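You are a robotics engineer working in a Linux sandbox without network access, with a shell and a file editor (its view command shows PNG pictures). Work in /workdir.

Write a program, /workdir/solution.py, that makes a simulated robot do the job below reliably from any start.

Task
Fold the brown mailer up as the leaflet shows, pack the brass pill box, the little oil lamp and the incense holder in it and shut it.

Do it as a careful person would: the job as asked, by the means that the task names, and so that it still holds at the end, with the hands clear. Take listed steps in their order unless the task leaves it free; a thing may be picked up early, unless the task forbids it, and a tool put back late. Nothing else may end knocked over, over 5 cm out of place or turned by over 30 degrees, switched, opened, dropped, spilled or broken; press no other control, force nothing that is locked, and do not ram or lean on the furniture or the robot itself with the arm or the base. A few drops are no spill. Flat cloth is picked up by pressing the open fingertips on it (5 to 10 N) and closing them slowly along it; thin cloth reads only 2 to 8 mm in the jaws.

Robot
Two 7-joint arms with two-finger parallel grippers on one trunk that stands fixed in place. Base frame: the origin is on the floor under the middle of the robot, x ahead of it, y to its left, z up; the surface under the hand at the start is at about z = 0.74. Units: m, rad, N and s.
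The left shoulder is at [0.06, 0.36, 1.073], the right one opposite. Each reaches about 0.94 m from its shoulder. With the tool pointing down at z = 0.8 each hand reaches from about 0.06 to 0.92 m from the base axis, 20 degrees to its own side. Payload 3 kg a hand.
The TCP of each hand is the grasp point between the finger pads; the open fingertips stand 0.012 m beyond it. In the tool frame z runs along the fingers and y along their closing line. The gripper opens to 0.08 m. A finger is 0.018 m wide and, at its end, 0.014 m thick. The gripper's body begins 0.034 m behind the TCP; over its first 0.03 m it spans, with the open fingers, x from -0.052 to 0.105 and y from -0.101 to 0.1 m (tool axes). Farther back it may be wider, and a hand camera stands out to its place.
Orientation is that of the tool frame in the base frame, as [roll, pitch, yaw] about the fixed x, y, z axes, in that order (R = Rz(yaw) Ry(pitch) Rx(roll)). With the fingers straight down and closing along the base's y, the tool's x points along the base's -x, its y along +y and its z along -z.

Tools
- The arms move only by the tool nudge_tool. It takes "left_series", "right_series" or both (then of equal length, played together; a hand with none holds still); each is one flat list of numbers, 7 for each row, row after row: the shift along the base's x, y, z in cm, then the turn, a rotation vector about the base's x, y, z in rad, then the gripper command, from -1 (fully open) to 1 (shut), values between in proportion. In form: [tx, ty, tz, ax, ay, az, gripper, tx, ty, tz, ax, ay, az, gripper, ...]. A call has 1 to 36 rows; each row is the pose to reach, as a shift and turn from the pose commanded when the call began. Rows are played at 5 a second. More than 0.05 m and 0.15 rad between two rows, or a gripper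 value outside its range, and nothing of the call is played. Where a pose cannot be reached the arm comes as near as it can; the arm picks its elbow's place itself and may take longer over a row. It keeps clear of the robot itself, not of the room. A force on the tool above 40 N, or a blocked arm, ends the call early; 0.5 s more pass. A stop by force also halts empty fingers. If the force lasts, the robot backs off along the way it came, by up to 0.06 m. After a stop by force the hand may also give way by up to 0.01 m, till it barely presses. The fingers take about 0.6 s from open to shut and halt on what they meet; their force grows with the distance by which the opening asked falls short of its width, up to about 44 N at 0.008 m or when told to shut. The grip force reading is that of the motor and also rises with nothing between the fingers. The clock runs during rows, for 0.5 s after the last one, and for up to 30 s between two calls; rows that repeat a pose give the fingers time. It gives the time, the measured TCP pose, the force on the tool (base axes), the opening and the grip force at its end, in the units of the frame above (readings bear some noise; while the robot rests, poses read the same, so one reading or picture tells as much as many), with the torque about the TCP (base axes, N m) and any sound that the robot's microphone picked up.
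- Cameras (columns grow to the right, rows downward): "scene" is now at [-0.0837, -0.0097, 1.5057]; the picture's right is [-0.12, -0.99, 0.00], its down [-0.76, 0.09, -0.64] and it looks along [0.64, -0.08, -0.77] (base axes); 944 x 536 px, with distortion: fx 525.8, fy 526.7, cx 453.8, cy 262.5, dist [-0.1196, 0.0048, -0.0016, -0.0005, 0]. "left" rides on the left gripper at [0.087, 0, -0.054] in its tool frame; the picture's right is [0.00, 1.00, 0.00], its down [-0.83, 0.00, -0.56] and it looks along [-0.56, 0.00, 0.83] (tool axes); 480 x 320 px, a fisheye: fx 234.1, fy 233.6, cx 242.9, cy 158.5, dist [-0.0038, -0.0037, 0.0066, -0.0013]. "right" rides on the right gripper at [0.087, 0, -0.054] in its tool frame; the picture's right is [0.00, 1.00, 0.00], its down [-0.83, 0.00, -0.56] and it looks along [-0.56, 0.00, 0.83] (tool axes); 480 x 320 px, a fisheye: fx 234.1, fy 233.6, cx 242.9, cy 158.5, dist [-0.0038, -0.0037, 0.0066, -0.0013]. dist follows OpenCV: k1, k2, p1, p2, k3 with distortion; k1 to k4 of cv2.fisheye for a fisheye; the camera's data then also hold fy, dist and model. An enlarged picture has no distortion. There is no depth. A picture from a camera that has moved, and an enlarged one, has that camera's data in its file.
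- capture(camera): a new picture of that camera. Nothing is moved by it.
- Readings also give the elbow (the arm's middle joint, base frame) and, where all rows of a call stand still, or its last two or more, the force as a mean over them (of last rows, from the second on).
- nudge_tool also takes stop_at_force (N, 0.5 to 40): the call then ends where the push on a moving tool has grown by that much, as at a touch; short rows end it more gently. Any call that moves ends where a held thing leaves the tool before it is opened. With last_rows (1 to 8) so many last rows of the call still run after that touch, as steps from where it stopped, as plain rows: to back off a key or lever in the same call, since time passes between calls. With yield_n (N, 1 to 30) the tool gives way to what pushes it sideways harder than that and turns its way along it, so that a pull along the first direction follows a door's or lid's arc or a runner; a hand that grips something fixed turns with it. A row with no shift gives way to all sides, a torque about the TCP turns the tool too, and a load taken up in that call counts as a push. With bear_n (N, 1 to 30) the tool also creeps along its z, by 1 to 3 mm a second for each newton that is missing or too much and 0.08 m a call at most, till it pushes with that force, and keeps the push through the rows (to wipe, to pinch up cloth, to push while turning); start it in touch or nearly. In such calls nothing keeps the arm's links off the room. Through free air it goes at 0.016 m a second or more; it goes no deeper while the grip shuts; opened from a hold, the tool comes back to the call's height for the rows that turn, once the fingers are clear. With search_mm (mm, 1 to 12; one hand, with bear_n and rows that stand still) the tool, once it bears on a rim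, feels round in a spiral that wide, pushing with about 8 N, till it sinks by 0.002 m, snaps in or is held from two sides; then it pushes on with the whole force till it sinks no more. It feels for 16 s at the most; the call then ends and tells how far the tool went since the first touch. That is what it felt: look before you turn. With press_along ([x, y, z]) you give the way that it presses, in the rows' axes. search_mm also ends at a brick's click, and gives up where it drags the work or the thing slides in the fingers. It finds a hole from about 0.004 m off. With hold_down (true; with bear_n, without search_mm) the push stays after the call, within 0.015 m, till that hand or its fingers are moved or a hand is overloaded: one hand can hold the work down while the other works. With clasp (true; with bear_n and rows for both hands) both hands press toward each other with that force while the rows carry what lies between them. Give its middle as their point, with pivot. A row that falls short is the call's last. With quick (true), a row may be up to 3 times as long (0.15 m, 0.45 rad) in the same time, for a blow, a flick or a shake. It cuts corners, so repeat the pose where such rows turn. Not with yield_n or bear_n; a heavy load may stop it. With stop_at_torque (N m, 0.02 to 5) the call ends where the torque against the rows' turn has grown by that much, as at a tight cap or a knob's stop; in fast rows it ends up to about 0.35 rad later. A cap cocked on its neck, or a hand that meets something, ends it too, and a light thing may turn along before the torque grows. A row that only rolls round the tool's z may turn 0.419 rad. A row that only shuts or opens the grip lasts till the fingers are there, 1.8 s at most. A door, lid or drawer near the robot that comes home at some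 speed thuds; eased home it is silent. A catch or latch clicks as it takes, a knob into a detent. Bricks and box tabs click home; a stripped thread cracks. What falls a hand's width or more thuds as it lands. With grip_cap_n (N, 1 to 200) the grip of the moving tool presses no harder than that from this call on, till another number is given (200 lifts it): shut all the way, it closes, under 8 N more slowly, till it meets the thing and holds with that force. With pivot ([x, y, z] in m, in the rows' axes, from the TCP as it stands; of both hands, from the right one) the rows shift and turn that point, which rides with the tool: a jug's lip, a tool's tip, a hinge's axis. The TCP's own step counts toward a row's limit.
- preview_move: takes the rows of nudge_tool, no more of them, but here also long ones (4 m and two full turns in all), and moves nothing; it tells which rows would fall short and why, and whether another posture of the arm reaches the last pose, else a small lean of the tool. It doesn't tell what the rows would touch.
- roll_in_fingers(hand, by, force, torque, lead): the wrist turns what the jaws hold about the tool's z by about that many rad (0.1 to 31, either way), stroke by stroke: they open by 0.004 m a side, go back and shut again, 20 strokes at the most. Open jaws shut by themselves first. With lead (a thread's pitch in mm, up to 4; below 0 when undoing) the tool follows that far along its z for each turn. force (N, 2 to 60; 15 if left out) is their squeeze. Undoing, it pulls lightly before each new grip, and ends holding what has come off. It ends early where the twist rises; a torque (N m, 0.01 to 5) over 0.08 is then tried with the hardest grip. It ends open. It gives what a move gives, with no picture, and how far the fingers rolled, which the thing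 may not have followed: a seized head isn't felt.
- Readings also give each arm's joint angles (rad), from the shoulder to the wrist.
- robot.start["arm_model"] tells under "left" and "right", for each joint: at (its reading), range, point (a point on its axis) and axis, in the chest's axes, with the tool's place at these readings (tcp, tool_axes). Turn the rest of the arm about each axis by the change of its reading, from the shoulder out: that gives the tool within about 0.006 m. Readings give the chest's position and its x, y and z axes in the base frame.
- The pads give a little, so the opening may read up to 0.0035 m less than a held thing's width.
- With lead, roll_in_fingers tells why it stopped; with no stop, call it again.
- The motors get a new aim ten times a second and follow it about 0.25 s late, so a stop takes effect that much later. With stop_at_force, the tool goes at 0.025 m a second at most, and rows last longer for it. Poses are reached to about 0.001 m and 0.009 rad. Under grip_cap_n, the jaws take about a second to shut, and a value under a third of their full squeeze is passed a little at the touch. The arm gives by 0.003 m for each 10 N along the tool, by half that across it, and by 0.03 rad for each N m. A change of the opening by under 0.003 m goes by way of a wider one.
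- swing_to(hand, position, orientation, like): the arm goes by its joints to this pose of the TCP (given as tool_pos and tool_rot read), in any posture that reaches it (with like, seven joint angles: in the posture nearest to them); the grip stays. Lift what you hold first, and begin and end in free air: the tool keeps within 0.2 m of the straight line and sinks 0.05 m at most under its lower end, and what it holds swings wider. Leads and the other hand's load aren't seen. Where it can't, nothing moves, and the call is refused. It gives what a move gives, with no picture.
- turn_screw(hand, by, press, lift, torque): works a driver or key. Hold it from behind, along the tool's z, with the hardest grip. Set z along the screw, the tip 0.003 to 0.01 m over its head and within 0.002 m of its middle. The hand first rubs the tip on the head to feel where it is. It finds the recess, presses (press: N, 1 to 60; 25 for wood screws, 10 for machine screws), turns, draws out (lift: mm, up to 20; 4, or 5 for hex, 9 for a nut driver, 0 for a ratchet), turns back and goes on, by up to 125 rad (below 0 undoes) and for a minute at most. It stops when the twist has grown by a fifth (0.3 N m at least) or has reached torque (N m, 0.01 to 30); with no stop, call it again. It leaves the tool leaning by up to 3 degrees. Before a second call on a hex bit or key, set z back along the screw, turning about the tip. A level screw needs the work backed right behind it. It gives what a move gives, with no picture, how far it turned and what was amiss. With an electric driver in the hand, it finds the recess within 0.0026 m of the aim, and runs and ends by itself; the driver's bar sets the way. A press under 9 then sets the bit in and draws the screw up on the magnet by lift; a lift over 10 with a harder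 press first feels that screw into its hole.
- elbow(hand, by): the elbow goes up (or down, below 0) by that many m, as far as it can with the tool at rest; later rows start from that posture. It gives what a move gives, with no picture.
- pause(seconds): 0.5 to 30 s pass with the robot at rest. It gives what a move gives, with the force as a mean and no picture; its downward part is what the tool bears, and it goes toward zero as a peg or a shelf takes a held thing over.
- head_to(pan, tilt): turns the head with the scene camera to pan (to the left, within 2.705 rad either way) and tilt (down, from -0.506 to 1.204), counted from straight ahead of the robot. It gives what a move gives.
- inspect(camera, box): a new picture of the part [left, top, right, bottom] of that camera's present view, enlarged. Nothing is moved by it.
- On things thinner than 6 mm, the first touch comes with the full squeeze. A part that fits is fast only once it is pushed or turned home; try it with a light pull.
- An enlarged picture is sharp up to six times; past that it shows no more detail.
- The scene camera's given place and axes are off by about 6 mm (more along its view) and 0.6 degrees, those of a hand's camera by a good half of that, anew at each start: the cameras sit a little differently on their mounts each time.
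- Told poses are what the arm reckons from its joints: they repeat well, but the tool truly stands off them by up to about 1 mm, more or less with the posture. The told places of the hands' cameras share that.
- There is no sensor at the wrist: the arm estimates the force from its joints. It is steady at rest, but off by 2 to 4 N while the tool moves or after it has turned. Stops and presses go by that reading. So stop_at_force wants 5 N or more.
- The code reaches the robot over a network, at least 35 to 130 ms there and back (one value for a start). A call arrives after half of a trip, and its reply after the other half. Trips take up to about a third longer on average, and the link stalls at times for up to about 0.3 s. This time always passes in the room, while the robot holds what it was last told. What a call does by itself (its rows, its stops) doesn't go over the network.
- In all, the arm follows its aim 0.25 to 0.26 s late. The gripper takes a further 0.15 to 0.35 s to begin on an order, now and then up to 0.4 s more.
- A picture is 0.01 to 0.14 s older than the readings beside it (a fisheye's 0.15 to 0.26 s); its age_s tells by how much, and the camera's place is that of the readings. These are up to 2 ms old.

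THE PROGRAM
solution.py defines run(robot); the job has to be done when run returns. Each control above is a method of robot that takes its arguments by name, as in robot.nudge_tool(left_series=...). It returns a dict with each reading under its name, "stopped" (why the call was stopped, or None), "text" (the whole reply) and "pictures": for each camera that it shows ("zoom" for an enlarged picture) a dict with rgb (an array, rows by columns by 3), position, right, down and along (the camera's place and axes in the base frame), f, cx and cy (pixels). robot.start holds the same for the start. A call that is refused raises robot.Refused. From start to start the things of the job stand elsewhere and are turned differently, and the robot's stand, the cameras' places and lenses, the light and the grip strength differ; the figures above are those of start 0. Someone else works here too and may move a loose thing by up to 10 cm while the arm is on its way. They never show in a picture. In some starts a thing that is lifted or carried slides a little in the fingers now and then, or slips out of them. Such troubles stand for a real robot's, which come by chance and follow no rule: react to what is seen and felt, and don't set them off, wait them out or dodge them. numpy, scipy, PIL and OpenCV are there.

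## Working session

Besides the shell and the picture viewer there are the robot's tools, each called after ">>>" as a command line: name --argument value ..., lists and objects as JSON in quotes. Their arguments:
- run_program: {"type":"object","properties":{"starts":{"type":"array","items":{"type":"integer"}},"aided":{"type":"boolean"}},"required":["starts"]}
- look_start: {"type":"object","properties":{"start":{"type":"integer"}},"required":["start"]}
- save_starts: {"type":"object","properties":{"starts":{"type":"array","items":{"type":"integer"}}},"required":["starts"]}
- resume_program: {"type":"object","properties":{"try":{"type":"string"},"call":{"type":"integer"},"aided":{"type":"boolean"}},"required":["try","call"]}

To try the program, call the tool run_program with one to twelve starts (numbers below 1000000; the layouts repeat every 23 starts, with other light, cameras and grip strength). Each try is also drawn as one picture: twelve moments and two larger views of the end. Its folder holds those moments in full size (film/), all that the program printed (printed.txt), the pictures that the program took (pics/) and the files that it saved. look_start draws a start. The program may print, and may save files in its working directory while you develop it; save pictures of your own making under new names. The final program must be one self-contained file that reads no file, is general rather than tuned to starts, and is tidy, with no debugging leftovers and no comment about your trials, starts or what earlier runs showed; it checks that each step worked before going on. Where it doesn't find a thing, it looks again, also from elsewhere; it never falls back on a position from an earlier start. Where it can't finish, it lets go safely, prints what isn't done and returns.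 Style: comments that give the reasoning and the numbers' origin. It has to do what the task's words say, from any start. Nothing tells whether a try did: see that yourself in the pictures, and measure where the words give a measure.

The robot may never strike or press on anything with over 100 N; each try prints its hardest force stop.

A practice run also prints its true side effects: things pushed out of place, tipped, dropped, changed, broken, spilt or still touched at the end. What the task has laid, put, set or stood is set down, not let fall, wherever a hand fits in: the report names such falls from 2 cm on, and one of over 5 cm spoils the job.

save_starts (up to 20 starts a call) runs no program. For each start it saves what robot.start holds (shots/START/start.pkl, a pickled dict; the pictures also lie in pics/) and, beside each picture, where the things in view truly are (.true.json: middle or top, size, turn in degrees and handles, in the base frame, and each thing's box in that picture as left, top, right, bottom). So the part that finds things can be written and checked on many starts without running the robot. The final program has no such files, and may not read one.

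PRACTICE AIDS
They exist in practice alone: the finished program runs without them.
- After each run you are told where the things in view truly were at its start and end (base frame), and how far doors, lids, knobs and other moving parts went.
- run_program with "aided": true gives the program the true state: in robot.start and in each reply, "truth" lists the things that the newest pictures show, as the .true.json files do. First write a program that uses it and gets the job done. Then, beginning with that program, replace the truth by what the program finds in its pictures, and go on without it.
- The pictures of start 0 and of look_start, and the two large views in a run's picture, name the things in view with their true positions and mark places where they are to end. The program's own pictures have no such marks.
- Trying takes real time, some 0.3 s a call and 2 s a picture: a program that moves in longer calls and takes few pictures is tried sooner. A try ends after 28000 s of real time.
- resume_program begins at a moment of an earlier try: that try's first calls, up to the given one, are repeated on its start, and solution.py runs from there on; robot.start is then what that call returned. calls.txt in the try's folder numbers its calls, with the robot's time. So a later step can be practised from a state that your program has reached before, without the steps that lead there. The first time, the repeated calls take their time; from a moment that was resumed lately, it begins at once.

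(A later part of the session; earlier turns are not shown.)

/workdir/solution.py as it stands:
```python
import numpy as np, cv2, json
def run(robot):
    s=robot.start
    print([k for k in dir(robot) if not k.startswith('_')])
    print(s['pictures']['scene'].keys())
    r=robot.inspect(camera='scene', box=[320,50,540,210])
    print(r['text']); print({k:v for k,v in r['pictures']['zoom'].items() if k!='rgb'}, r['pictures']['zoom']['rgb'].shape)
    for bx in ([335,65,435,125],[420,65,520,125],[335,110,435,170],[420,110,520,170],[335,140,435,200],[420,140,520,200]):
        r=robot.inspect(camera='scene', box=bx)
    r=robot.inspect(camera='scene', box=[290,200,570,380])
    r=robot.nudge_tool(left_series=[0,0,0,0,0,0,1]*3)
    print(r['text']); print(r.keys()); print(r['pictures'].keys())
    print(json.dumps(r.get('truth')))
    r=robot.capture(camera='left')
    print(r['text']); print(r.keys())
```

>>> run_program --starts '[9]' --aided true

```text
start 9: the program ran to its end; ended at 4 s after 10 calls; force stops 0; side effects: none; picture: runs/003_start9/film.png
truly, at the start (base frame, m): brown mailer middle [0.574, 0.016, 0.741], turned -95.0 degrees; brass pill box middle [0.748, 0.362, 0.751], turned 105.0 degrees; brown mailer inside top [0.578, 0.016, 0.743], turned -95.0 degrees; little oil lamp middle [0.58, -0.299, 0.75], turned 128.0 degrees; incense holder middle [0.791, -0.204, 0.751], turned 92.0 degrees; brown mailer right inner wall middle [0.557, -0.182, 0.741], turned to 0.0 degrees (shut 90.0, open 0.0); brown mailer left inner wall middle [0.592, 0.215, 0.741], turned to 0.0 degrees (shut 90.0, open 0.0); brown mailer right wall top middle [0.56, -0.148, 0.741], turned to 0.0 degrees (shut 90.0, open 0.0); brown mailer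 left wall top middle [0.589, 0.181, 0.741], turned to 0.0 degrees (shut 90.0, open 0.0); brown mailer right back ear middle [0.65, -0.111, 0.741], turned to 0.0 degrees (shut 90.0, open 0.0); brown mailer right outer wall middle [0.563, -0.113, 0.741], turned to -0.0 degrees (shut 90.0, open 0.0); brown mailer left outer wall middle [0.586, 0.146, 0.741], turned to -0.0 degrees (shut 90.0, open 0.0); brown mailer left back ear middle [0.671, 0.128, 0.741], turned to 0.0 degrees (shut 90.0, open 0.0); brown mailer right lid wing middle [0.739, -0.109, 0.741], turned to 0.0 degrees (shut 90.0, open 0.0); brown mailer left front ear middle [0.498, 0.143, 0.741], turned to -0.0 degrees (shut 90.0, open 0.0); brown mailer right front ear middle [0.477, -0.096, 0.741], turned to -0.0 degrees (shut 90.0, open 0.0)
truly, at the end (base frame, m): brown mailer middle [0.574, 0.016, 0.741], turned -95.0 degrees; brass pill box middle [0.748, 0.362, 0.751], turned 105.0 degrees; brown mailer inside top [0.578, 0.016, 0.743], turned -95.0 degrees; little oil lamp middle [0.58, -0.299, 0.75], turned 128.0 degrees; incense holder middle [0.791, -0.204, 0.751], turned 92.0 degrees; brown mailer right inner wall middle [0.557, -0.182, 0.741], turned to 0.0 degrees (shut 90.0, open 0.0); brown mailer left inner wall middle [0.592, 0.215, 0.741], turned to 0.0 degrees (shut 90.0, open 0.0); brown mailer right wall top middle [0.56, -0.148, 0.741], turned to 0.0 degrees (shut 90.0, open 0.0); brown mailer left wall top middle [0.589, 0.181, 0.741], turned to 0.0 degrees (shut 90.0, open 0.0); brown mailer right back ear middle [0.65, -0.111, 0.741], turned to 0.0 degrees (shut 90.0, open 0.0); brown mailer right outer wall middle [0.563, -0.113, 0.741], turned to -0.0 degrees (shut 90.0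, open 0.0); brown mailer left outer wall middle [0.586, 0.146, 0.741], turned to -0.0 degrees (shut 90.0, open 0.0); brown mailer left back ear middle [0.671, 0.128, 0.741], turned to 0.0 degrees (shut 90.0, open 0.0); brown mailer right lid wing middle [0.739, -0.109, 0.741], turned to 0.0 degrees (shut 90.0, open 0.0); brown mailer left front ear middle [0.498, 0.143, 0.741], turned to -0.0 degrees (shut 90.0, open 0.0); brown mailer right front ear middle [0.477, -0.096, 0.741], turned to -0.0 degrees (shut 90.0, open 0.0)
truly, parts that move: brown mailer right inner wall turns from 90 (shut) to 0 (open) degrees: 0 at the start, 0 to 0 on the way, 0 at the end; brown mailer left inner wall turns from 90 (shut) to 0 (open) degrees: 0 at the start, 0 to 0 on the way, 0 at the end; brown mailer right wall top turns from 90 (shut) to 0 (open) degrees: 0 at the start, 0 to 0 on the way, 0 at the end; brown mailer left wall top turns from 90 (shut) to 0 (open) degrees: 0 at the start, 0 to 0 on the way, 0 at the end; brown mailer right back ear turns from 90 (shut) to 0 (open) degrees: 0 at the start, 0 to 0 on the way, 0 at the end; brown mailer right outer wall turns from 90 (shut) to 0 (open) degrees: -0 at the start, -0 to -0 on the way, -0 at the end; brown mailer left outer wall turns from 90 (shut) to 0 (open) degrees: -0 at the start, -0 to -0 on the way, -0 at the end; brown mailer left back ear turns from 90 (shut) to 0 (open) degrees: 0 at the start, 0 to 0 on the way, 0 at the end
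 "size": [0.04, 0.04, 0.022], "yaw": 92.0, "tilt": 0, "foot_top_z": [0.74, 0.762]}, {"name": "brown mailer right inner wall", "centre": [0.557, -0.182, 0.741], "handles": [[0.555, -0.205, 0.741]], "moves": "turns", "axis": [-1.0, 0.09, 0.0], "pivot": [0.56, -0.151, 0.741], "now": 0.0, "shut_open": [90.0, 0.0]}, {"name": "brown mailer left inner wall", "centre": [0.592, 0.215, 0.741], "handles": [[0.594, 0.238, 0.741]], "moves": "turns", "axis": [1.0, -0.09, 0.0], "pivot": [0.589, 0.184, 0.741], "now": 0.0, "shut_open": [90.0, 0.0]}, {"name": "brown mailer right wall top", "centre": [0.56, -0.148, 0.741], "moves": "turns", "axis": [-1.0, 0.09, 0.0], "pivot": [0.56, -0.144, 0.741], "now": 0.0, "shut_open": [90.0, 0.0]}, {"name": "brown mailer left wall top", "centre": [0.589, 0.181, 0.741], "moves": "turns", "axis": [1.0, -0.09, 0.0], "pivot": [0.588, 0.177, 0.741], "now": 0.0, "shut_open": [90.0, 0.0]}, {"name": "brown mailer right back ear", "centre": [0.65, -0.111, 0.741], "handles": [[0.645, -0.13, 0.741]], "moves": "turns", "axis": [-1.0, 0.09, 0.0], "pivot": [0.654, -0.086, 0.741], "now": 0.0, "shut_open": [90.0, 0.0]}, {"name": "brown mailer right outer wall", "centre": [0.563, -0.113, 0.741], "moves": "turns", "axis": [-1.0, 0.09, 0.0], "pivot": [0.566, -0.081, 0.741], "now": -0.0, "shut_open": [90.0, 0.0]}, {"name": "brown mailer left outer wall", "centre": [0.586, 0.146, 0.741], "moves": "turns", "axis": [1.0, -0.09, 0.0], "pivot": [0.583, 0.114, 0.741], "now": -0.0, "shut_open": [90.0, 0.0]}, {"name": "brown mailer left back ear", "centre": [0.671, 0.128, 0.741], "handles": [[0.669, 0.148, 0.741]], "moves": "turns", "axis": [1.0, -0.09, 0.0], "pivot": [0.671, 0.103, 0.741], "now": 0.0, "shut_open": [90.0, 0.0]}, {"name": "brown mailer right lid wing", "centre":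 [0.739, -0.109, 0.741], "handles": [[0.748, -0.132, 0.741]], "moves": "turns", "axis": [-1.0, 0.09, 0.0], "pivot": [0.739, -0.085, 0.741], "now": 0.0, "shut_open": [90.0, 0.0]}, {"name": "brown mailer left front ear", "centre": [0.498, 0.143, 0.741], "handles": [[0.504, 0.163, 0.741]], "moves": "turns", "axis": [1.0, -0.09, 0.0], "pivot": [0.494, 0.119, 0.741], "now": -0.0, "shut_open": [90.0, 0.0]}, {"name": "brown mailer right front ear", "centre": [0.477, -0.096, 0.741], "handles": [[0.48, -0.115, 0.741]], "moves": "turns", "axis": [-1.0, 0.09, 0.0], "pivot": [0.478, -0.07, 0.741], "now": -0.0, "shut_open": [90.0, 0.0]}]
taken
dict_keys(['stopped', 'text', 'taken', 'truth', 'pictures'])
```

```bash
cd /workdir; ls -R runs/003_start9; cat runs/003_start9/calls.txt; cut -c1-400 runs/003_start9/printed.txt
```

```text
runs/003_start9:
calls.txt
film
film.png
pics
printed.txt
solution.py

runs/003_start9/film:
00_0s.png
01_0s.png
02_0s.png
03_0s.png
04_0s.png
05_0s.png
06_4s.png
07_4s.png
08_4s.png
09_4s.png
10_4s.png
11_4s.png

runs/003_start9/pics:
000_left.json
000_left.png
000_right.json
000_right.png
000_scene.json
000_scene.png
001_zoom.json
001_zoom.png
002_zoom.json
002_zoom.png
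003_zoom.json
003_zoom.png
004_zoom.json
004_zoom.png
005_zoom.json
005_zoom.png
006_zoom.json
006_zoom.png
007_zoom.json
007_zoom.png
008_zoom.json
008_zoom.png
010_left.json
010_left.png
1 0.1 s inspect
2 0.3 s inspect
3 0.4 s inspect
4 0.6 s inspect
5 0.8 s inspect
6 0.9 s inspect
7 1.1 s inspect
8 1.2 s inspect
9 3.3 s nudge_tool
10 3.5 s capture
['Refused', 'start']
dict_keys(['position', 'right', 'down', 'along', 'f', 'cx', 'cy', 'fy', 'dist', 'model', 'age_s', 'rgb'])
3.24 times; it has an f, cx and cy of its own
{'position': array([-0.0798, -0.0026,  1.5108]), 'right': array([-0.0308, -0.9995,  0.    ]), 'down': array([-0.7235,  0.0223, -0.6899]), 'along': array([ 0.6896, -0.0213, -0.7239]), 'f': 1714.1, 'cx': 551.6, 'cy': 705.7, 'age_s': 0.126} (536, 944, 3)
time: 3.3
left_tool_pos: [0.6274, 0.2428, 1.0615]
left_tool_rot: [-3.142, -0.002, 3.142]
left_contact_force: [0.0, -0.1, 0.1]
left_mean force: [0.04, -0.03, 0.07]
left_torque: [0.08, 0.0, -0.04]
left_gripper_width: 0.0
left_gripper_force: 33.1
left_joint angles: [0.138, 0.103, 0.068, 1.963, -0.009, 1.077, 0.209]
left_elbow: [0.1729, 0.339, 1.379]
right_tool_pos: [0.626, -0.216, 1.0525]
right_tool_rot: [-3.141, 0.0, 3.142]
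right_contact_force: [-0.7, 0.1, -0.5]
right_mean force: [-0.48, -0.11, -0.3]
right_torque: [0.17, -0.03, 0.05]
right_gripper_width: 0.0801
right_gripper_force: 0.0
right_joint angles: [0.173, 0.126, 0.079, 1.958, -0.012, 1.058, 0.257]
right_elbow: [0.1782, -0.333, 1.376]
left joints allow a turn about the tool's z of: [3.84, -1.745]
chest position: [0.0001, 0.0001, 1.073]
chest axes: [[1.0, 0.0, 0.0], [0.0, 1.0, 0.0], [0.0, 0.0, 1.0]]
head pan, tilt: [-0.031, 0.81]
dict_keys(['stopped', 'text', 'time', 'left_tool_pos', 'left_tool_rot', 'left_contact_force', 'left_mean force', 'left_torque', 'left_gripper_width', 'left_gripper_force', 'left_joint angles', 'left_elbow', 'right_tool_pos', 'right_tool_rot', 'right_contact_force', 'right_mean force', 'right_torque', 'right_gripper_width', 'right_gripper_force', 'right_joint angles', 'right_elbow', "left joints al
dict_keys([])
[{"name": "brown mailer", "centre": [0.574, 0.016, 0.741], "size": [0.196, 0.113, 0.003], "yaw": -95.0, "tilt": 0, "foot_top_z": [0.74, 0.743]}, {"name": "brass pill box", "centre": [0.748, 0.362, 0.751], "size": [0.045, 0.045, 0.023], "yaw": 105.0, "tilt": 0, "foot_top_z": [0.74, 0.763]}, {"name": "brown mailer inside", "top": [0.578, 0.016, 0.743], "size": [0.152, 0.086], "yaw": -95.0}, {"name":
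taken
dict_keys(['stopped', 'text', 'taken', 'truth', 'pictures'])
```

View /workdir/runs/003_start9/pics/001_zoom.png

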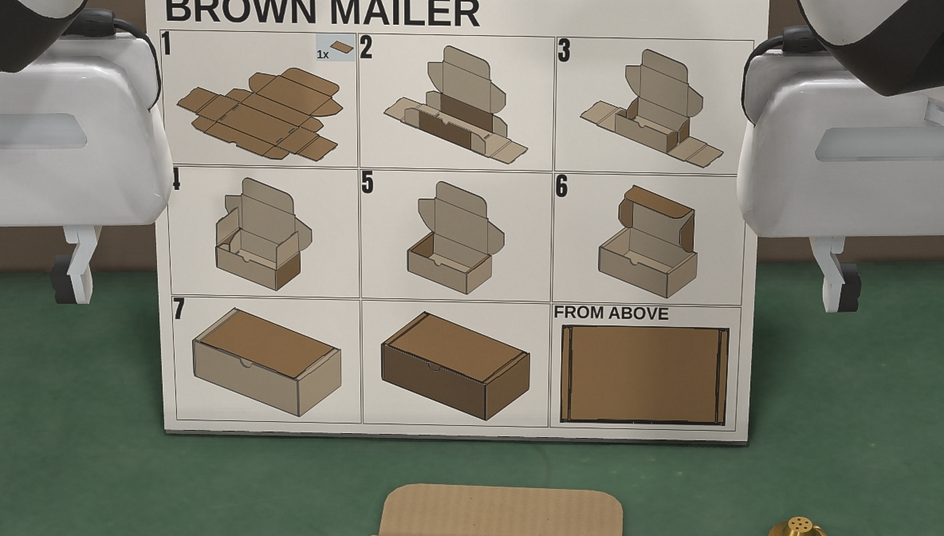

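View /workdir/runs/003_start9/pics/008_zoom.png

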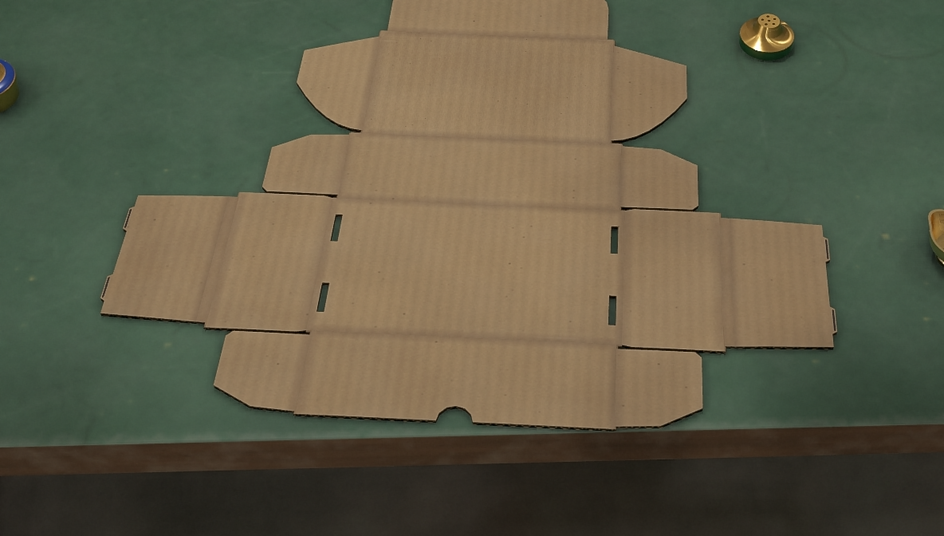

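View /workdir/runs/003_start9/film.png

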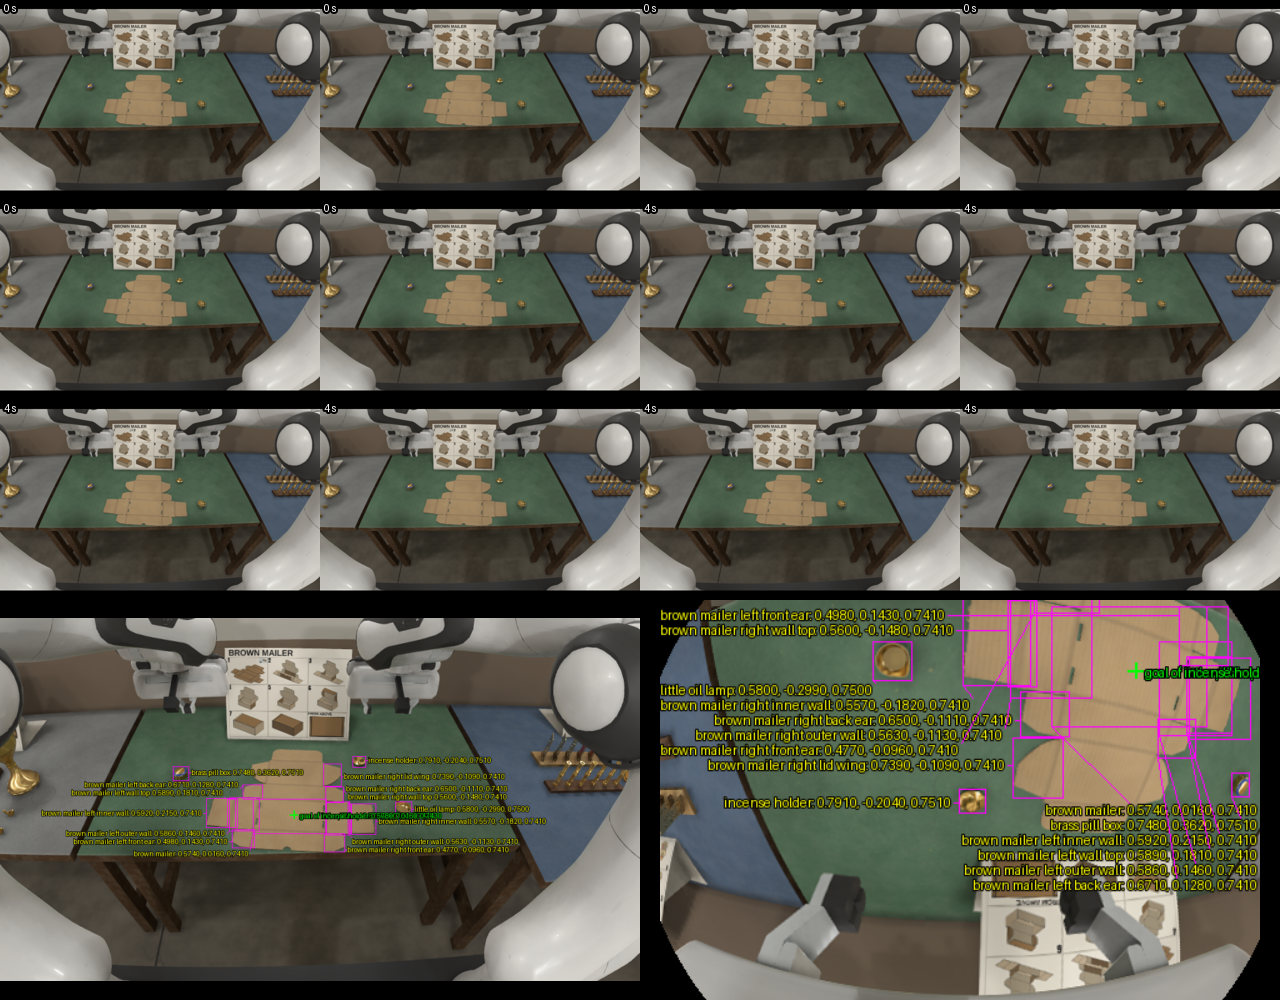

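```bash
cd /workdir; python3 -c "
import cv2,numpy as np
p='runs/003_start9/pics/'
ims=[cv2.imread(p+f'00{i}_zoom.png') for i in range(2,8)]
cv2.imwrite('pics/leaf.png',np.vstack([np.hstack(ims[i*2:i*2+2]) for i in range(3)]))
"; python3 - <<'EOF'
import json,glob,numpy as np
T={}
for s in range(23):
  ts={}
  for f in glob.glob(f'/workdir/shots/{s}/pics/*.true.json'):
    for t in json.load(open(f))['things']: ts[t['name']]=t
  m=ts['brown mailer']; c=np.array(m['centre'][:2])
  # better yaw from pivots
  a=np.radians(m['yaw']+90)
  if 'brown mailer right wall top' in ts and 'brown mailer left wall top' in ts:
    d=np.array(ts['brown mailer left wall top']['pivot'][:2])-np.array(ts['brown mailer right wall top']['pivot'][:2]); a=np.arctan2(d[1],d[0])-np.pi/2
  R=np.array([[np.cos(a),np.sin(a)],[-np.sin(a),np.cos(a)]])
  for n,t in ts.items():
    if 'moves' in t:
      T.setdefault(n,[]).append(np.r_[R@(np.array(t['centre'][:2])-c),R@(np.array(t['pivot'][:2])-c),R@np.array(t['axis'][:2]),R@(np.array(t.get('handles',[[np.nan]*3])[0][:2])-c), t['shut_open']])
np.set_printoptions(precision=4,suppress=True,linewidth=200)
for n in T: print(f'{n:35s}',len(T[n]),np.mean(T[n],0))
EOF
```

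```text
brown mailer front wall             12 [-0.0879 -0.     -0.0566 -0.0001 -0.0003  1.0002     nan     nan 90.      0.    ]
brown mailer right inner wall       23 [-0.0001 -0.1993 -0.0001 -0.1682 -1.0009 -0.0003  0.     -0.2224 90.      0.    ]
brown mailer right front ear        16 [-0.0867 -0.1201 -0.0888 -0.095  -1.0006 -0.0001 -0.0827 -0.1395 90.      0.    ]
brown mailer right back ear         15 [ 0.0864 -0.1199  0.0887 -0.0949 -1.0013  0.0004  0.0826 -0.1394 90.      0.    ]
brown mailer right wall top         23 [-0.0001 -0.1649 -0.     -0.1615 -1.0009 -0.0003     nan     nan 90.      0.    ]
brown mailer left front ear         17 [-0.0869  0.12   -0.0889  0.0949  1.0009  0.0002 -0.0829  0.1393 90.      0.    ]
brown mailer right lid wing         9 [ 0.175  -0.1102  0.1729 -0.0869 -1.0018 -0.0007  0.1864 -0.133  90.      0.    ]
brown mailer right outer wall       19 [ 0.     -0.1299  0.     -0.0984 -1.0009 -0.0006     nan     nan 90.      0.    ]
brown mailer left outer wall        22 [ 0.      0.13   -0.      0.0983  1.0011  0.0001     nan     nan 90.      0.    ]
brown mailer left wall top          22 [-0.0001  0.1648 -0.0001  0.1613  1.0011  0.0001     nan     nan 90.      0.    ]
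brown mailer back wall              12 [ 0.088  -0.0002  0.0564 -0.0001  0.0004 -0.9999     nan     nan 90.      0.    ]
brown mailer left inner wall        21 [-0.0001  0.199  -0.0002  0.1681  1.0012 -0.     -0.0001  0.2224 90.      0.    ]
brown mailer left back ear          21 [ 0.0864  0.12    0.0886  0.0949  1.0009  0.0003  0.0825  0.1392 90.      0.    ]
brown mailer left lid wing          13 [ 0.1743  0.1102  0.1726  0.0869  1.0002  0.0013  0.1858  0.133  90.      0.    ]
brown mailer lid                    5 [ 0.1744 -0.0001  0.1192 -0.0001  0.0013 -1.0013     nan     nan 90.      0.    ]
brown mailer tuck flap              2 [ 0.2574  0.0004  0.2289  0.0008  0.001  -1.0003  0.2772  0.0005 90.      0.    ]
```

View /workdir/pics/leaf.png

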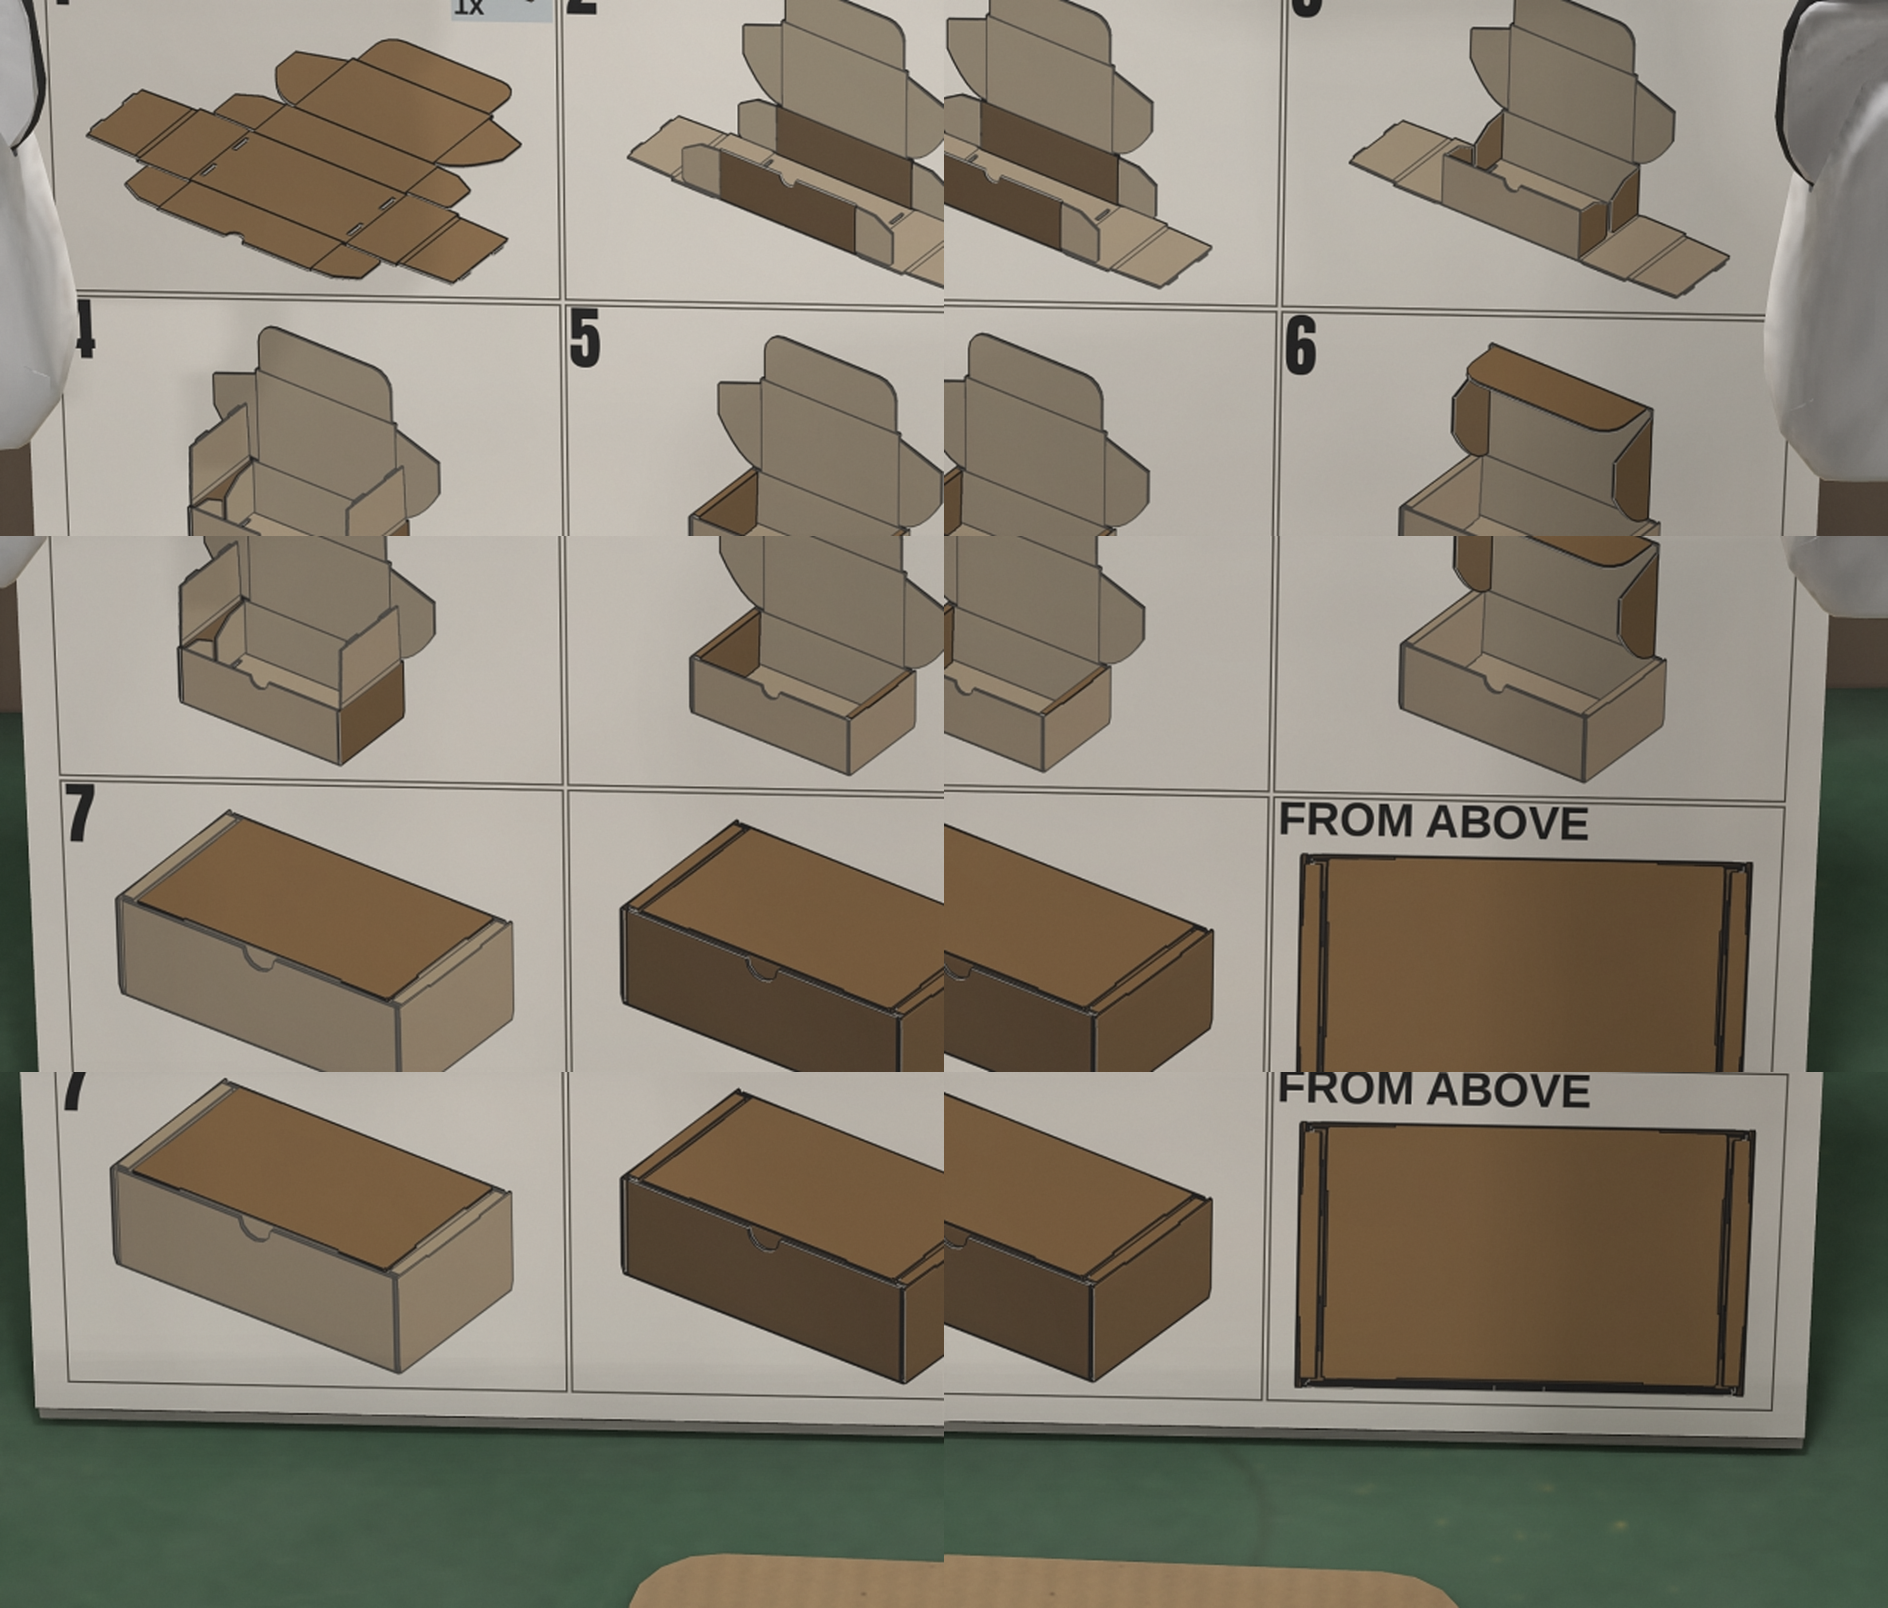

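```bash
mkdir -p /workdir/dev; cd /workdir/dev; python3 -m pip list 2>/dev/null | head -40; cat > lib0.py <<'EOF'
import numpy as np, cv2, json, time
from scipy.spatial.transform import Rotation as Rot
np.set_printoptions(precision=4, suppress=True, linewidth=200)
HANDS=('left','right')
def Rz(a): return Rot.from_rotvec([0,0,a]).as_matrix()
def rv(v): return Rot.from_rotvec(np.array(v,float)).as_matrix()
DOWN=np.diag([-1.,1,-1])
def frame(z,x):
    z=np.array(z,float); z/=np.linalg.norm(z); x=np.array(x,float); x=x-z*(x@z); x/=np.linalg.norm(x)
    return np.c_[x,np.cross(z,x),z]
class Bot:
    def __init__(s,robot):
        s.r=robot; s.last=robot.start; s.p={}; s.R={}; s.g={}
        s.truth={}
        for h in HANDS:
            s.sync(h); s.g[h]=float(np.clip(1-2*s.last[h+'_gripper_width']/0.08,-1,1))
            if s.last[h+'_gripper_force']>10: s.g[h]=1.
        s.note(robot.start)
    def note(s,r):
        if 'left_tool_pos' in r: s.last=r
        for t in r.get('truth') or []: s.truth[t['name'].replace('brown mailer ','')]=t
        s.fresh=[t['name'].replace('brown mailer ','') for t in r.get('truth') or []]
        return r
    def pos(s,h): return np.array(s.last[h+'_tool_pos'])
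    def rot(s,h): return Rot.from_euler('xyz',s.last[h+'_tool_rot']).as_matrix()
    def force(s,h): return np.array(s.last.get(h+'_mean force',s.last[h+'_contact_force']))
    def sync(s,h): s.p[h]=s.pos(h); s.R[h]=s.rot(h)
    def move(s,left=None,right=None,step=0.03,turn=0.12,**kw):
        """left/right: list of (p,R,g) way points (None keeps)."""
        W={h:w for h,w in (('left',left),('right',right)) if w is not None}
        n=max(len(w) for w in W.values())
        cur={h:(s.p[h],s.R[h],s.g[h]) for h in W}; rows={h:[] for h in W}
        for i in range(n):
            nx={}
            for h,w in W.items():
                q=w[min(i,len(w)-1)]
                nx[h]=tuple(c if v is None else (np.array(v,float) if k<2 else v) for k,(v,c) in enumerate(zip(q,cur[h])))
            m=1
            for h in W:
                m=max(m,int(np.ceil(np.linalg.norm(nx[h][0]-cur[h][0])/step-1e-6)),int(np.ceil(Rot.from_matrix(nx[h][1]@cur[h][1].T).magnitude()/turn-1e-6)))
            for h in W:
                d=Rot.from_matrix(nx[h][1]@cur[h][1].T).as_rotvec()
                for k in range(1,m+1):
                    t=k/m; rows[h].append((cur[h][0]+t*(nx[h][0]-cur[h][0]),rv(d*t)@cur[h][1],cur[h][2]+t*(nx[h][2]-cur[h][2])))
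            cur=nx
        N=len(next(iter(rows.values())))
        for a in range(0,N,36):
            args={}
            for h in W:
                args[h+'_series']=[float(v) for p,R,g in rows[h][a:a+36] for v in (*((p-s.p[h])*100),*Rot.from_matrix(R@s.R[h].T).as_rotvec(),g)]
            r=s.note(s.r.nudge_tool(**args,**kw))
            for h in W: s.p[h],s.R[h],s.g[h]=rows[h][a:a+36][-1]
            if r['stopped'] or 'bear_n' in kw:
                for h in W: s.sync(h)
            if r['stopped']:
                print('STOPPED',r['stopped']); return r
        for h in W:
            e=s.pos(h)-s.p[h]; ea=Rot.from_matrix(s.rot(h)@s.R[h].T).magnitude()
            if np.linalg.norm(e)>0.005 or ea>0.04: print('SHORT',h,e,ea,[l for l in r['text'].split('\n') if not l.startswith(('left_','right_','chest','head','time'))])
        return r
    def show(s,tag='',hands=HANDS):
        print(tag,'t=%.1f'%s.last['time'],*[f"| {h[0]} p{s.pos(h)} e{((s.pos(h)-s.p[h])*1000).round(1)} F{s.force(h).round(1)} w{s.last[h+'_gripper_width']}" for h in hands])
    def hinges(s,tag=''):
        m=s.truth['brown mailer']
        print(tag,'   box',m['centre'],m['yaw'],m['tilt'],{''.join(w[0] for w in n.split())if n!='lid' else 'lid':s.truth[n]['now'] for n in sorted(s.fresh) if 'now' in s.truth[n]})
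    def cap(s,c='scene'): return s.note(s.r.capture(camera=c))['pictures'][c]
    def zoom(s,P,half=70,cam='scene',pic=None):
        pic=pic or s.last_pic
        u,v=project(pic,np.array(P))[0]
        H,W=pic['rgb'].shape[:2]
        hw=half*W/H
        u=np.clip(u,hw,W-hw); v=np.clip(v,half,H-half)
        return s.note(s.r.inspect(camera=cam,box=[int(u-hw),int(v-half),int(u+hw),int(v+half)]))['pictures']['zoom']
def project(pic,P):
    P=np.atleast_2d(P)-np.array(pic['position'])
    c=P@np.array([pic['right'],pic['down'],pic['along']]).T
    x,y=c[:,0]/c[:,2],c[:,1]/c[:,2]
    m=pic.get('model')
    if m=='fisheye':
        r=np.hypot(c[:,0],c[:,1])+1e-12; th=np.arctan2(r,c[:,2]); k=pic['dist']
        td=th*(1+k[0]*th**2+k[1]*th**4+k[2]*th**6+k[3]*th**8); x,y=c[:,0]/r*td,c[:,1]/r*td
    elif m:
        k1,k2,p1,p2,k3=pic['dist']; r2=x*x+y*y; f=1+k1*r2+k2*r2**2+k3*r2**3
        x,y=x*f+2*p1*x*y+p2*(r2+2*x*x),y*f+p1*(r2+2*y*y)+2*p2*x*y
    return np.c_[pic['f']*x+pic['cx'],pic.get('fy',pic['f'])*y+pic['cy']]
def box_pose(b):
    m=b.truth['brown mailer']; a=np.radians(m['yaw']+90)
    if 'left wall top' in b.truth and 'right wall top' in b.truth and abs(b.truth['left outer wall']['now'] if 'left outer wall' in b.truth else 0)<1:
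        d=np.array(b.truth['left wall top']['pivot'])-np.array(b.truth['right wall top']['pivot']); a2=np.arctan2(d[1],d[0])-np.pi/2
        if abs(a2-a)<0.012: a=a2
    return np.array([*m['centre'][:2],0.74]),Rz(a)
EOF
cat > e1.py <<'EOF'
def run(robot):
    b=Bot(robot); b.last_pic=robot.start['pictures']['scene']
    pic=b.last_pic
    # side views of the right hand, seen from the scene camera
    al=np.array(pic['along']); dn=np.array(pic['down']); rt=np.array(pic['right'])
    P=np.array(pic['position'])+al*0.62
    print(P)
    b.move(left=[([0.5,0.45,1.05],None,None)],right=[(P,frame(dn,al),-1)])
    b.show(); 
    b.move(right=[(P,frame(dn,-al),-1)]); b.show()
    b.cap(); b.zoom(P-dn*0.03,half=70); b.zoom(P-dn*0.0,half=44)
    b.move(right=[(None,None,1)]*4); b.show()
    b.zoom(P,half=44); b.cap('right')
    b.move(right=[(P,frame(dn,rt),1)]); b.show()
    b.cap(); b.zoom(P-dn*0.05,half=90); b.zoom(P,half=44)
EOF
cat > mk.sh <<'EOF'
#!/bin/bash
cd /workdir/dev; cat "$@" > /workdir/solution.py
EOF
chmod +x mk.sh; sed -i 's/b.move(left=\[(\[0.5,0.45,1.05\],None,None)\],right=\[(P,frame(dn,al),-1)\])/b.move(left=[([0.5,0.45,1.05],None,None)])/' e1.py; ./mk.sh lib0.py e1.py
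```

```text
(no output)
```

>>> run_program --starts '[9]'

```text
start 9: the program ran to its end; ended at 13 s after 12 calls; force stops 0; side effects: none; picture: runs/004_start9/film.png
truly, at the start (base frame, m): brown mailer middle [0.574, 0.016, 0.741], turned -95.0 degrees; brass pill box middle [0.748, 0.362, 0.751], turned 105.0 degrees; brown mailer inside top [0.578, 0.016, 0.743], turned -95.0 degrees; little oil lamp middle [0.58, -0.299, 0.75], turned 128.0 degrees; incense holder middle [0.791, -0.204, 0.751], turned 92.0 degrees; brown mailer right inner wall middle [0.557, -0.182, 0.741], turned to 0.0 degrees (shut 90.0, open 0.0); brown mailer left inner wall middle [0.592, 0.215, 0.741], turned to 0.0 degrees (shut 90.0, open 0.0); brown mailer right wall top middle [0.56, -0.148, 0.741], turned to 0.0 degrees (shut 90.0, open 0.0); brown mailer left wall top middle [0.589, 0.181, 0.741], turned to 0.0 degrees (shut 90.0, open 0.0); brown mailer right back ear middle [0.65, -0.111, 0.741], turned to 0.0 degrees (shut 90.0, open 0.0); brown mailer right outer wall middle [0.563, -0.113, 0.741], turned to -0.0 degrees (shut 90.0, open 0.0); brown mailer left outer wall middle [0.586, 0.146, 0.741], turned to -0.0 degrees (shut 90.0, open 0.0); brown mailer left back ear middle [0.671, 0.128, 0.741], turned to 0.0 degrees (shut 90.0, open 0.0); brown mailer right lid wing middle [0.739, -0.109, 0.741], turned to 0.0 degrees (shut 90.0, open 0.0); brown mailer left front ear middle [0.498, 0.143, 0.741], turned to -0.0 degrees (shut 90.0, open 0.0); brown mailer right front ear middle [0.477, -0.096, 0.741], turned to -0.0 degrees (shut 90.0, open 0.0)
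truly, at the end (base frame, m): brown mailer middle [0.574, 0.016, 0.741], turned -95.0 degrees; brass pill box middle [0.748, 0.362, 0.751], turned 105.0 degrees; brown mailer inside top [0.578, 0.016, 0.743], turned -95.0 degrees; little oil lamp middle [0.58, -0.299, 0.75], turned 128.0 degrees; incense holder middle [0.791, -0.204, 0.751], turned 92.0 degrees; brown mailer front wall middle [0.487, 0.024, 0.741], turned to 0.0 degrees (shut 90.0, open 0.0); brown mailer right front ear middle [0.477, -0.096, 0.741], turned to -0.0 degrees (shut 90.0, open 0.0); brown mailer left front ear middle [0.498, 0.143, 0.741], turned to -0.0 degrees (shut 90.0, open 0.0); brown mailer right outer wall middle [0.563, -0.113, 0.741], turned to -0.0 degrees (shut 90.0, open 0.0); brown mailer left inner wall middle [0.592, 0.215, 0.741], turned to 0.0 degrees (shut 90.0, open 0.0); brown mailer right wall top middle [0.56, -0.148, 0.741], turned to 0.0 degrees (shut 90.0, open 0.0); brown mailer right inner wall middle [0.557, -0.182, 0.741], turned to 0.0 degrees (shut 90.0, open 0.0); brown mailer left wall top middle [0.589, 0.181, 0.741], turned to 0.0 degrees (shut 90.0, open 0.0); brown mailer left outer wall middle [0.586, 0.146, 0.741], turned to -0.0 degrees (shut 90.0, open 0.0); brown mailer back wall middle [0.662, 0.009, 0.741], turned to -0.0 degrees (shut 90.0, open 0.0)
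truly, parts that move: brown mailer right inner wall turns from 90 (shut) to 0 (open) degrees: 0 at the start, 0 to 0 on the way, 0 at the end; brown mailer left inner wall turns from 90 (shut) to 0 (open) degrees: 0 at the start, 0 to 0 on the way, 0 at the end; brown mailer right wall top turns from 90 (shut) to 0 (open) degrees: 0 at the start, 0 to 0 on the way, 0 at the end; brown mailer left wall top turns from 90 (shut) to 0 (open) degrees: 0 at the start, 0 to 0 on the way, 0 at the end; brown mailer right back ear turns from 90 (shut) to 0 (open) degrees: 0 at the start, 0 to 0 on the way, 0 at the end; brown mailer right outer wall turns from 90 (shut) to 0 (open) degrees: -0 at the start, -0 to -0 on the way, -0 at the end; brown mailer left outer wall turns from 90 (shut) to 0 (open) degrees: -0 at the start, -0 to -0 on the way, -0 at the end; brown mailer left back ear turns from 90 (shut) to 0 (open) degrees: 0 at the start, 0 to 0 on the way, 0 at the end
[ 0.3478 -0.0159  1.062 ]
 t=2.4 | l p[0.4992 0.4504 1.0504] e[-0.8  0.4  0.4] F[-0.3 -1.8  0.8] w0.0801 | r p[ 0.6261 -0.2161  1.0524] e[ 0.1 -0.1  0. ] F[-0.8  0.3 -0.6] w0.0801
 t=5.5 | l p[0.4999 0.4497 1.0503] e[-0.1 -0.3  0.3] F[-2.1 -1.  -0.5] w0.0801 | r p[ 0.348  -0.0161  1.0621] e[ 0.2 -0.2  0.1] F[-0.3  1.2  0.4] w0.0801
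 t=8.2 | l p[0.5    0.4498 1.0502] e[ 0.  -0.2  0.2] F[-1.9 -0.9 -0.5] w0.0801 | r p[ 0.348  -0.0161  1.062 ] e[ 0.2 -0.2  0. ] F[0.5 1.3 0. ] w0.0
 t=12.0 | l p[0.5    0.4498 1.0502] e[ 0.  -0.2  0.2] F[-1.5 -1.3 -0.7] w0.0801 | r p[ 0.3478 -0.0158  1.062 ] e[0.  0.1 0. ] F[-2.2  0.1  1.7] w0.0
```

```bash
cd /workdir; cat > dev/mont.py <<'EOF'
import sys,glob,cv2,numpy as np
# mont.py run [cols] [width] [filter...]  -> pics/m.png
run=glob.glob(f'/workdir/runs/{sys.argv[1]}*')[0]; cols=int(sys.argv[2]) if len(sys.argv)>2 else 3; W=int(sys.argv[3]) if len(sys.argv)>3 else 600
flt=sys.argv[4:]
fs=sorted(glob.glob(run+'/pics/*.png'))
if flt==['film']: fs=sorted(glob.glob(run+'/film/*.png'))
elif flt: fs=[f for f in fs if any(x in f.split('/')[-1] for x in flt)]
else: fs=[f for f in fs if '/000_' not in f]
H=int(W*536/944); ims=[]
for f in fs:
    im=cv2.imread(f); s=min(W/im.shape[1],H/im.shape[0]); im=cv2.resize(im,None,fx=s,fy=s,interpolation=cv2.INTER_AREA if s<1 else cv2.INTER_CUBIC)
    c=np.zeros((H,W,3),np.uint8); c[:im.shape[0],:im.shape[1]]=im[:H,:W]
    cv2.putText(c,f.split('/')[-1][:-4],(4,16),0,0.55,(0,255,255),2); ims.append(c)
while len(ims)%cols: ims.append(np.zeros((H,W,3),np.uint8))
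cv2.imwrite('/workdir/pics/m.png',np.vstack([np.hstack(ims[i:i+cols]) for i in range(0,len(ims),cols)])); print(len(fs))
EOF
python3 dev/mont.py 004 2 800 zoom 008_
```

```text
5
```

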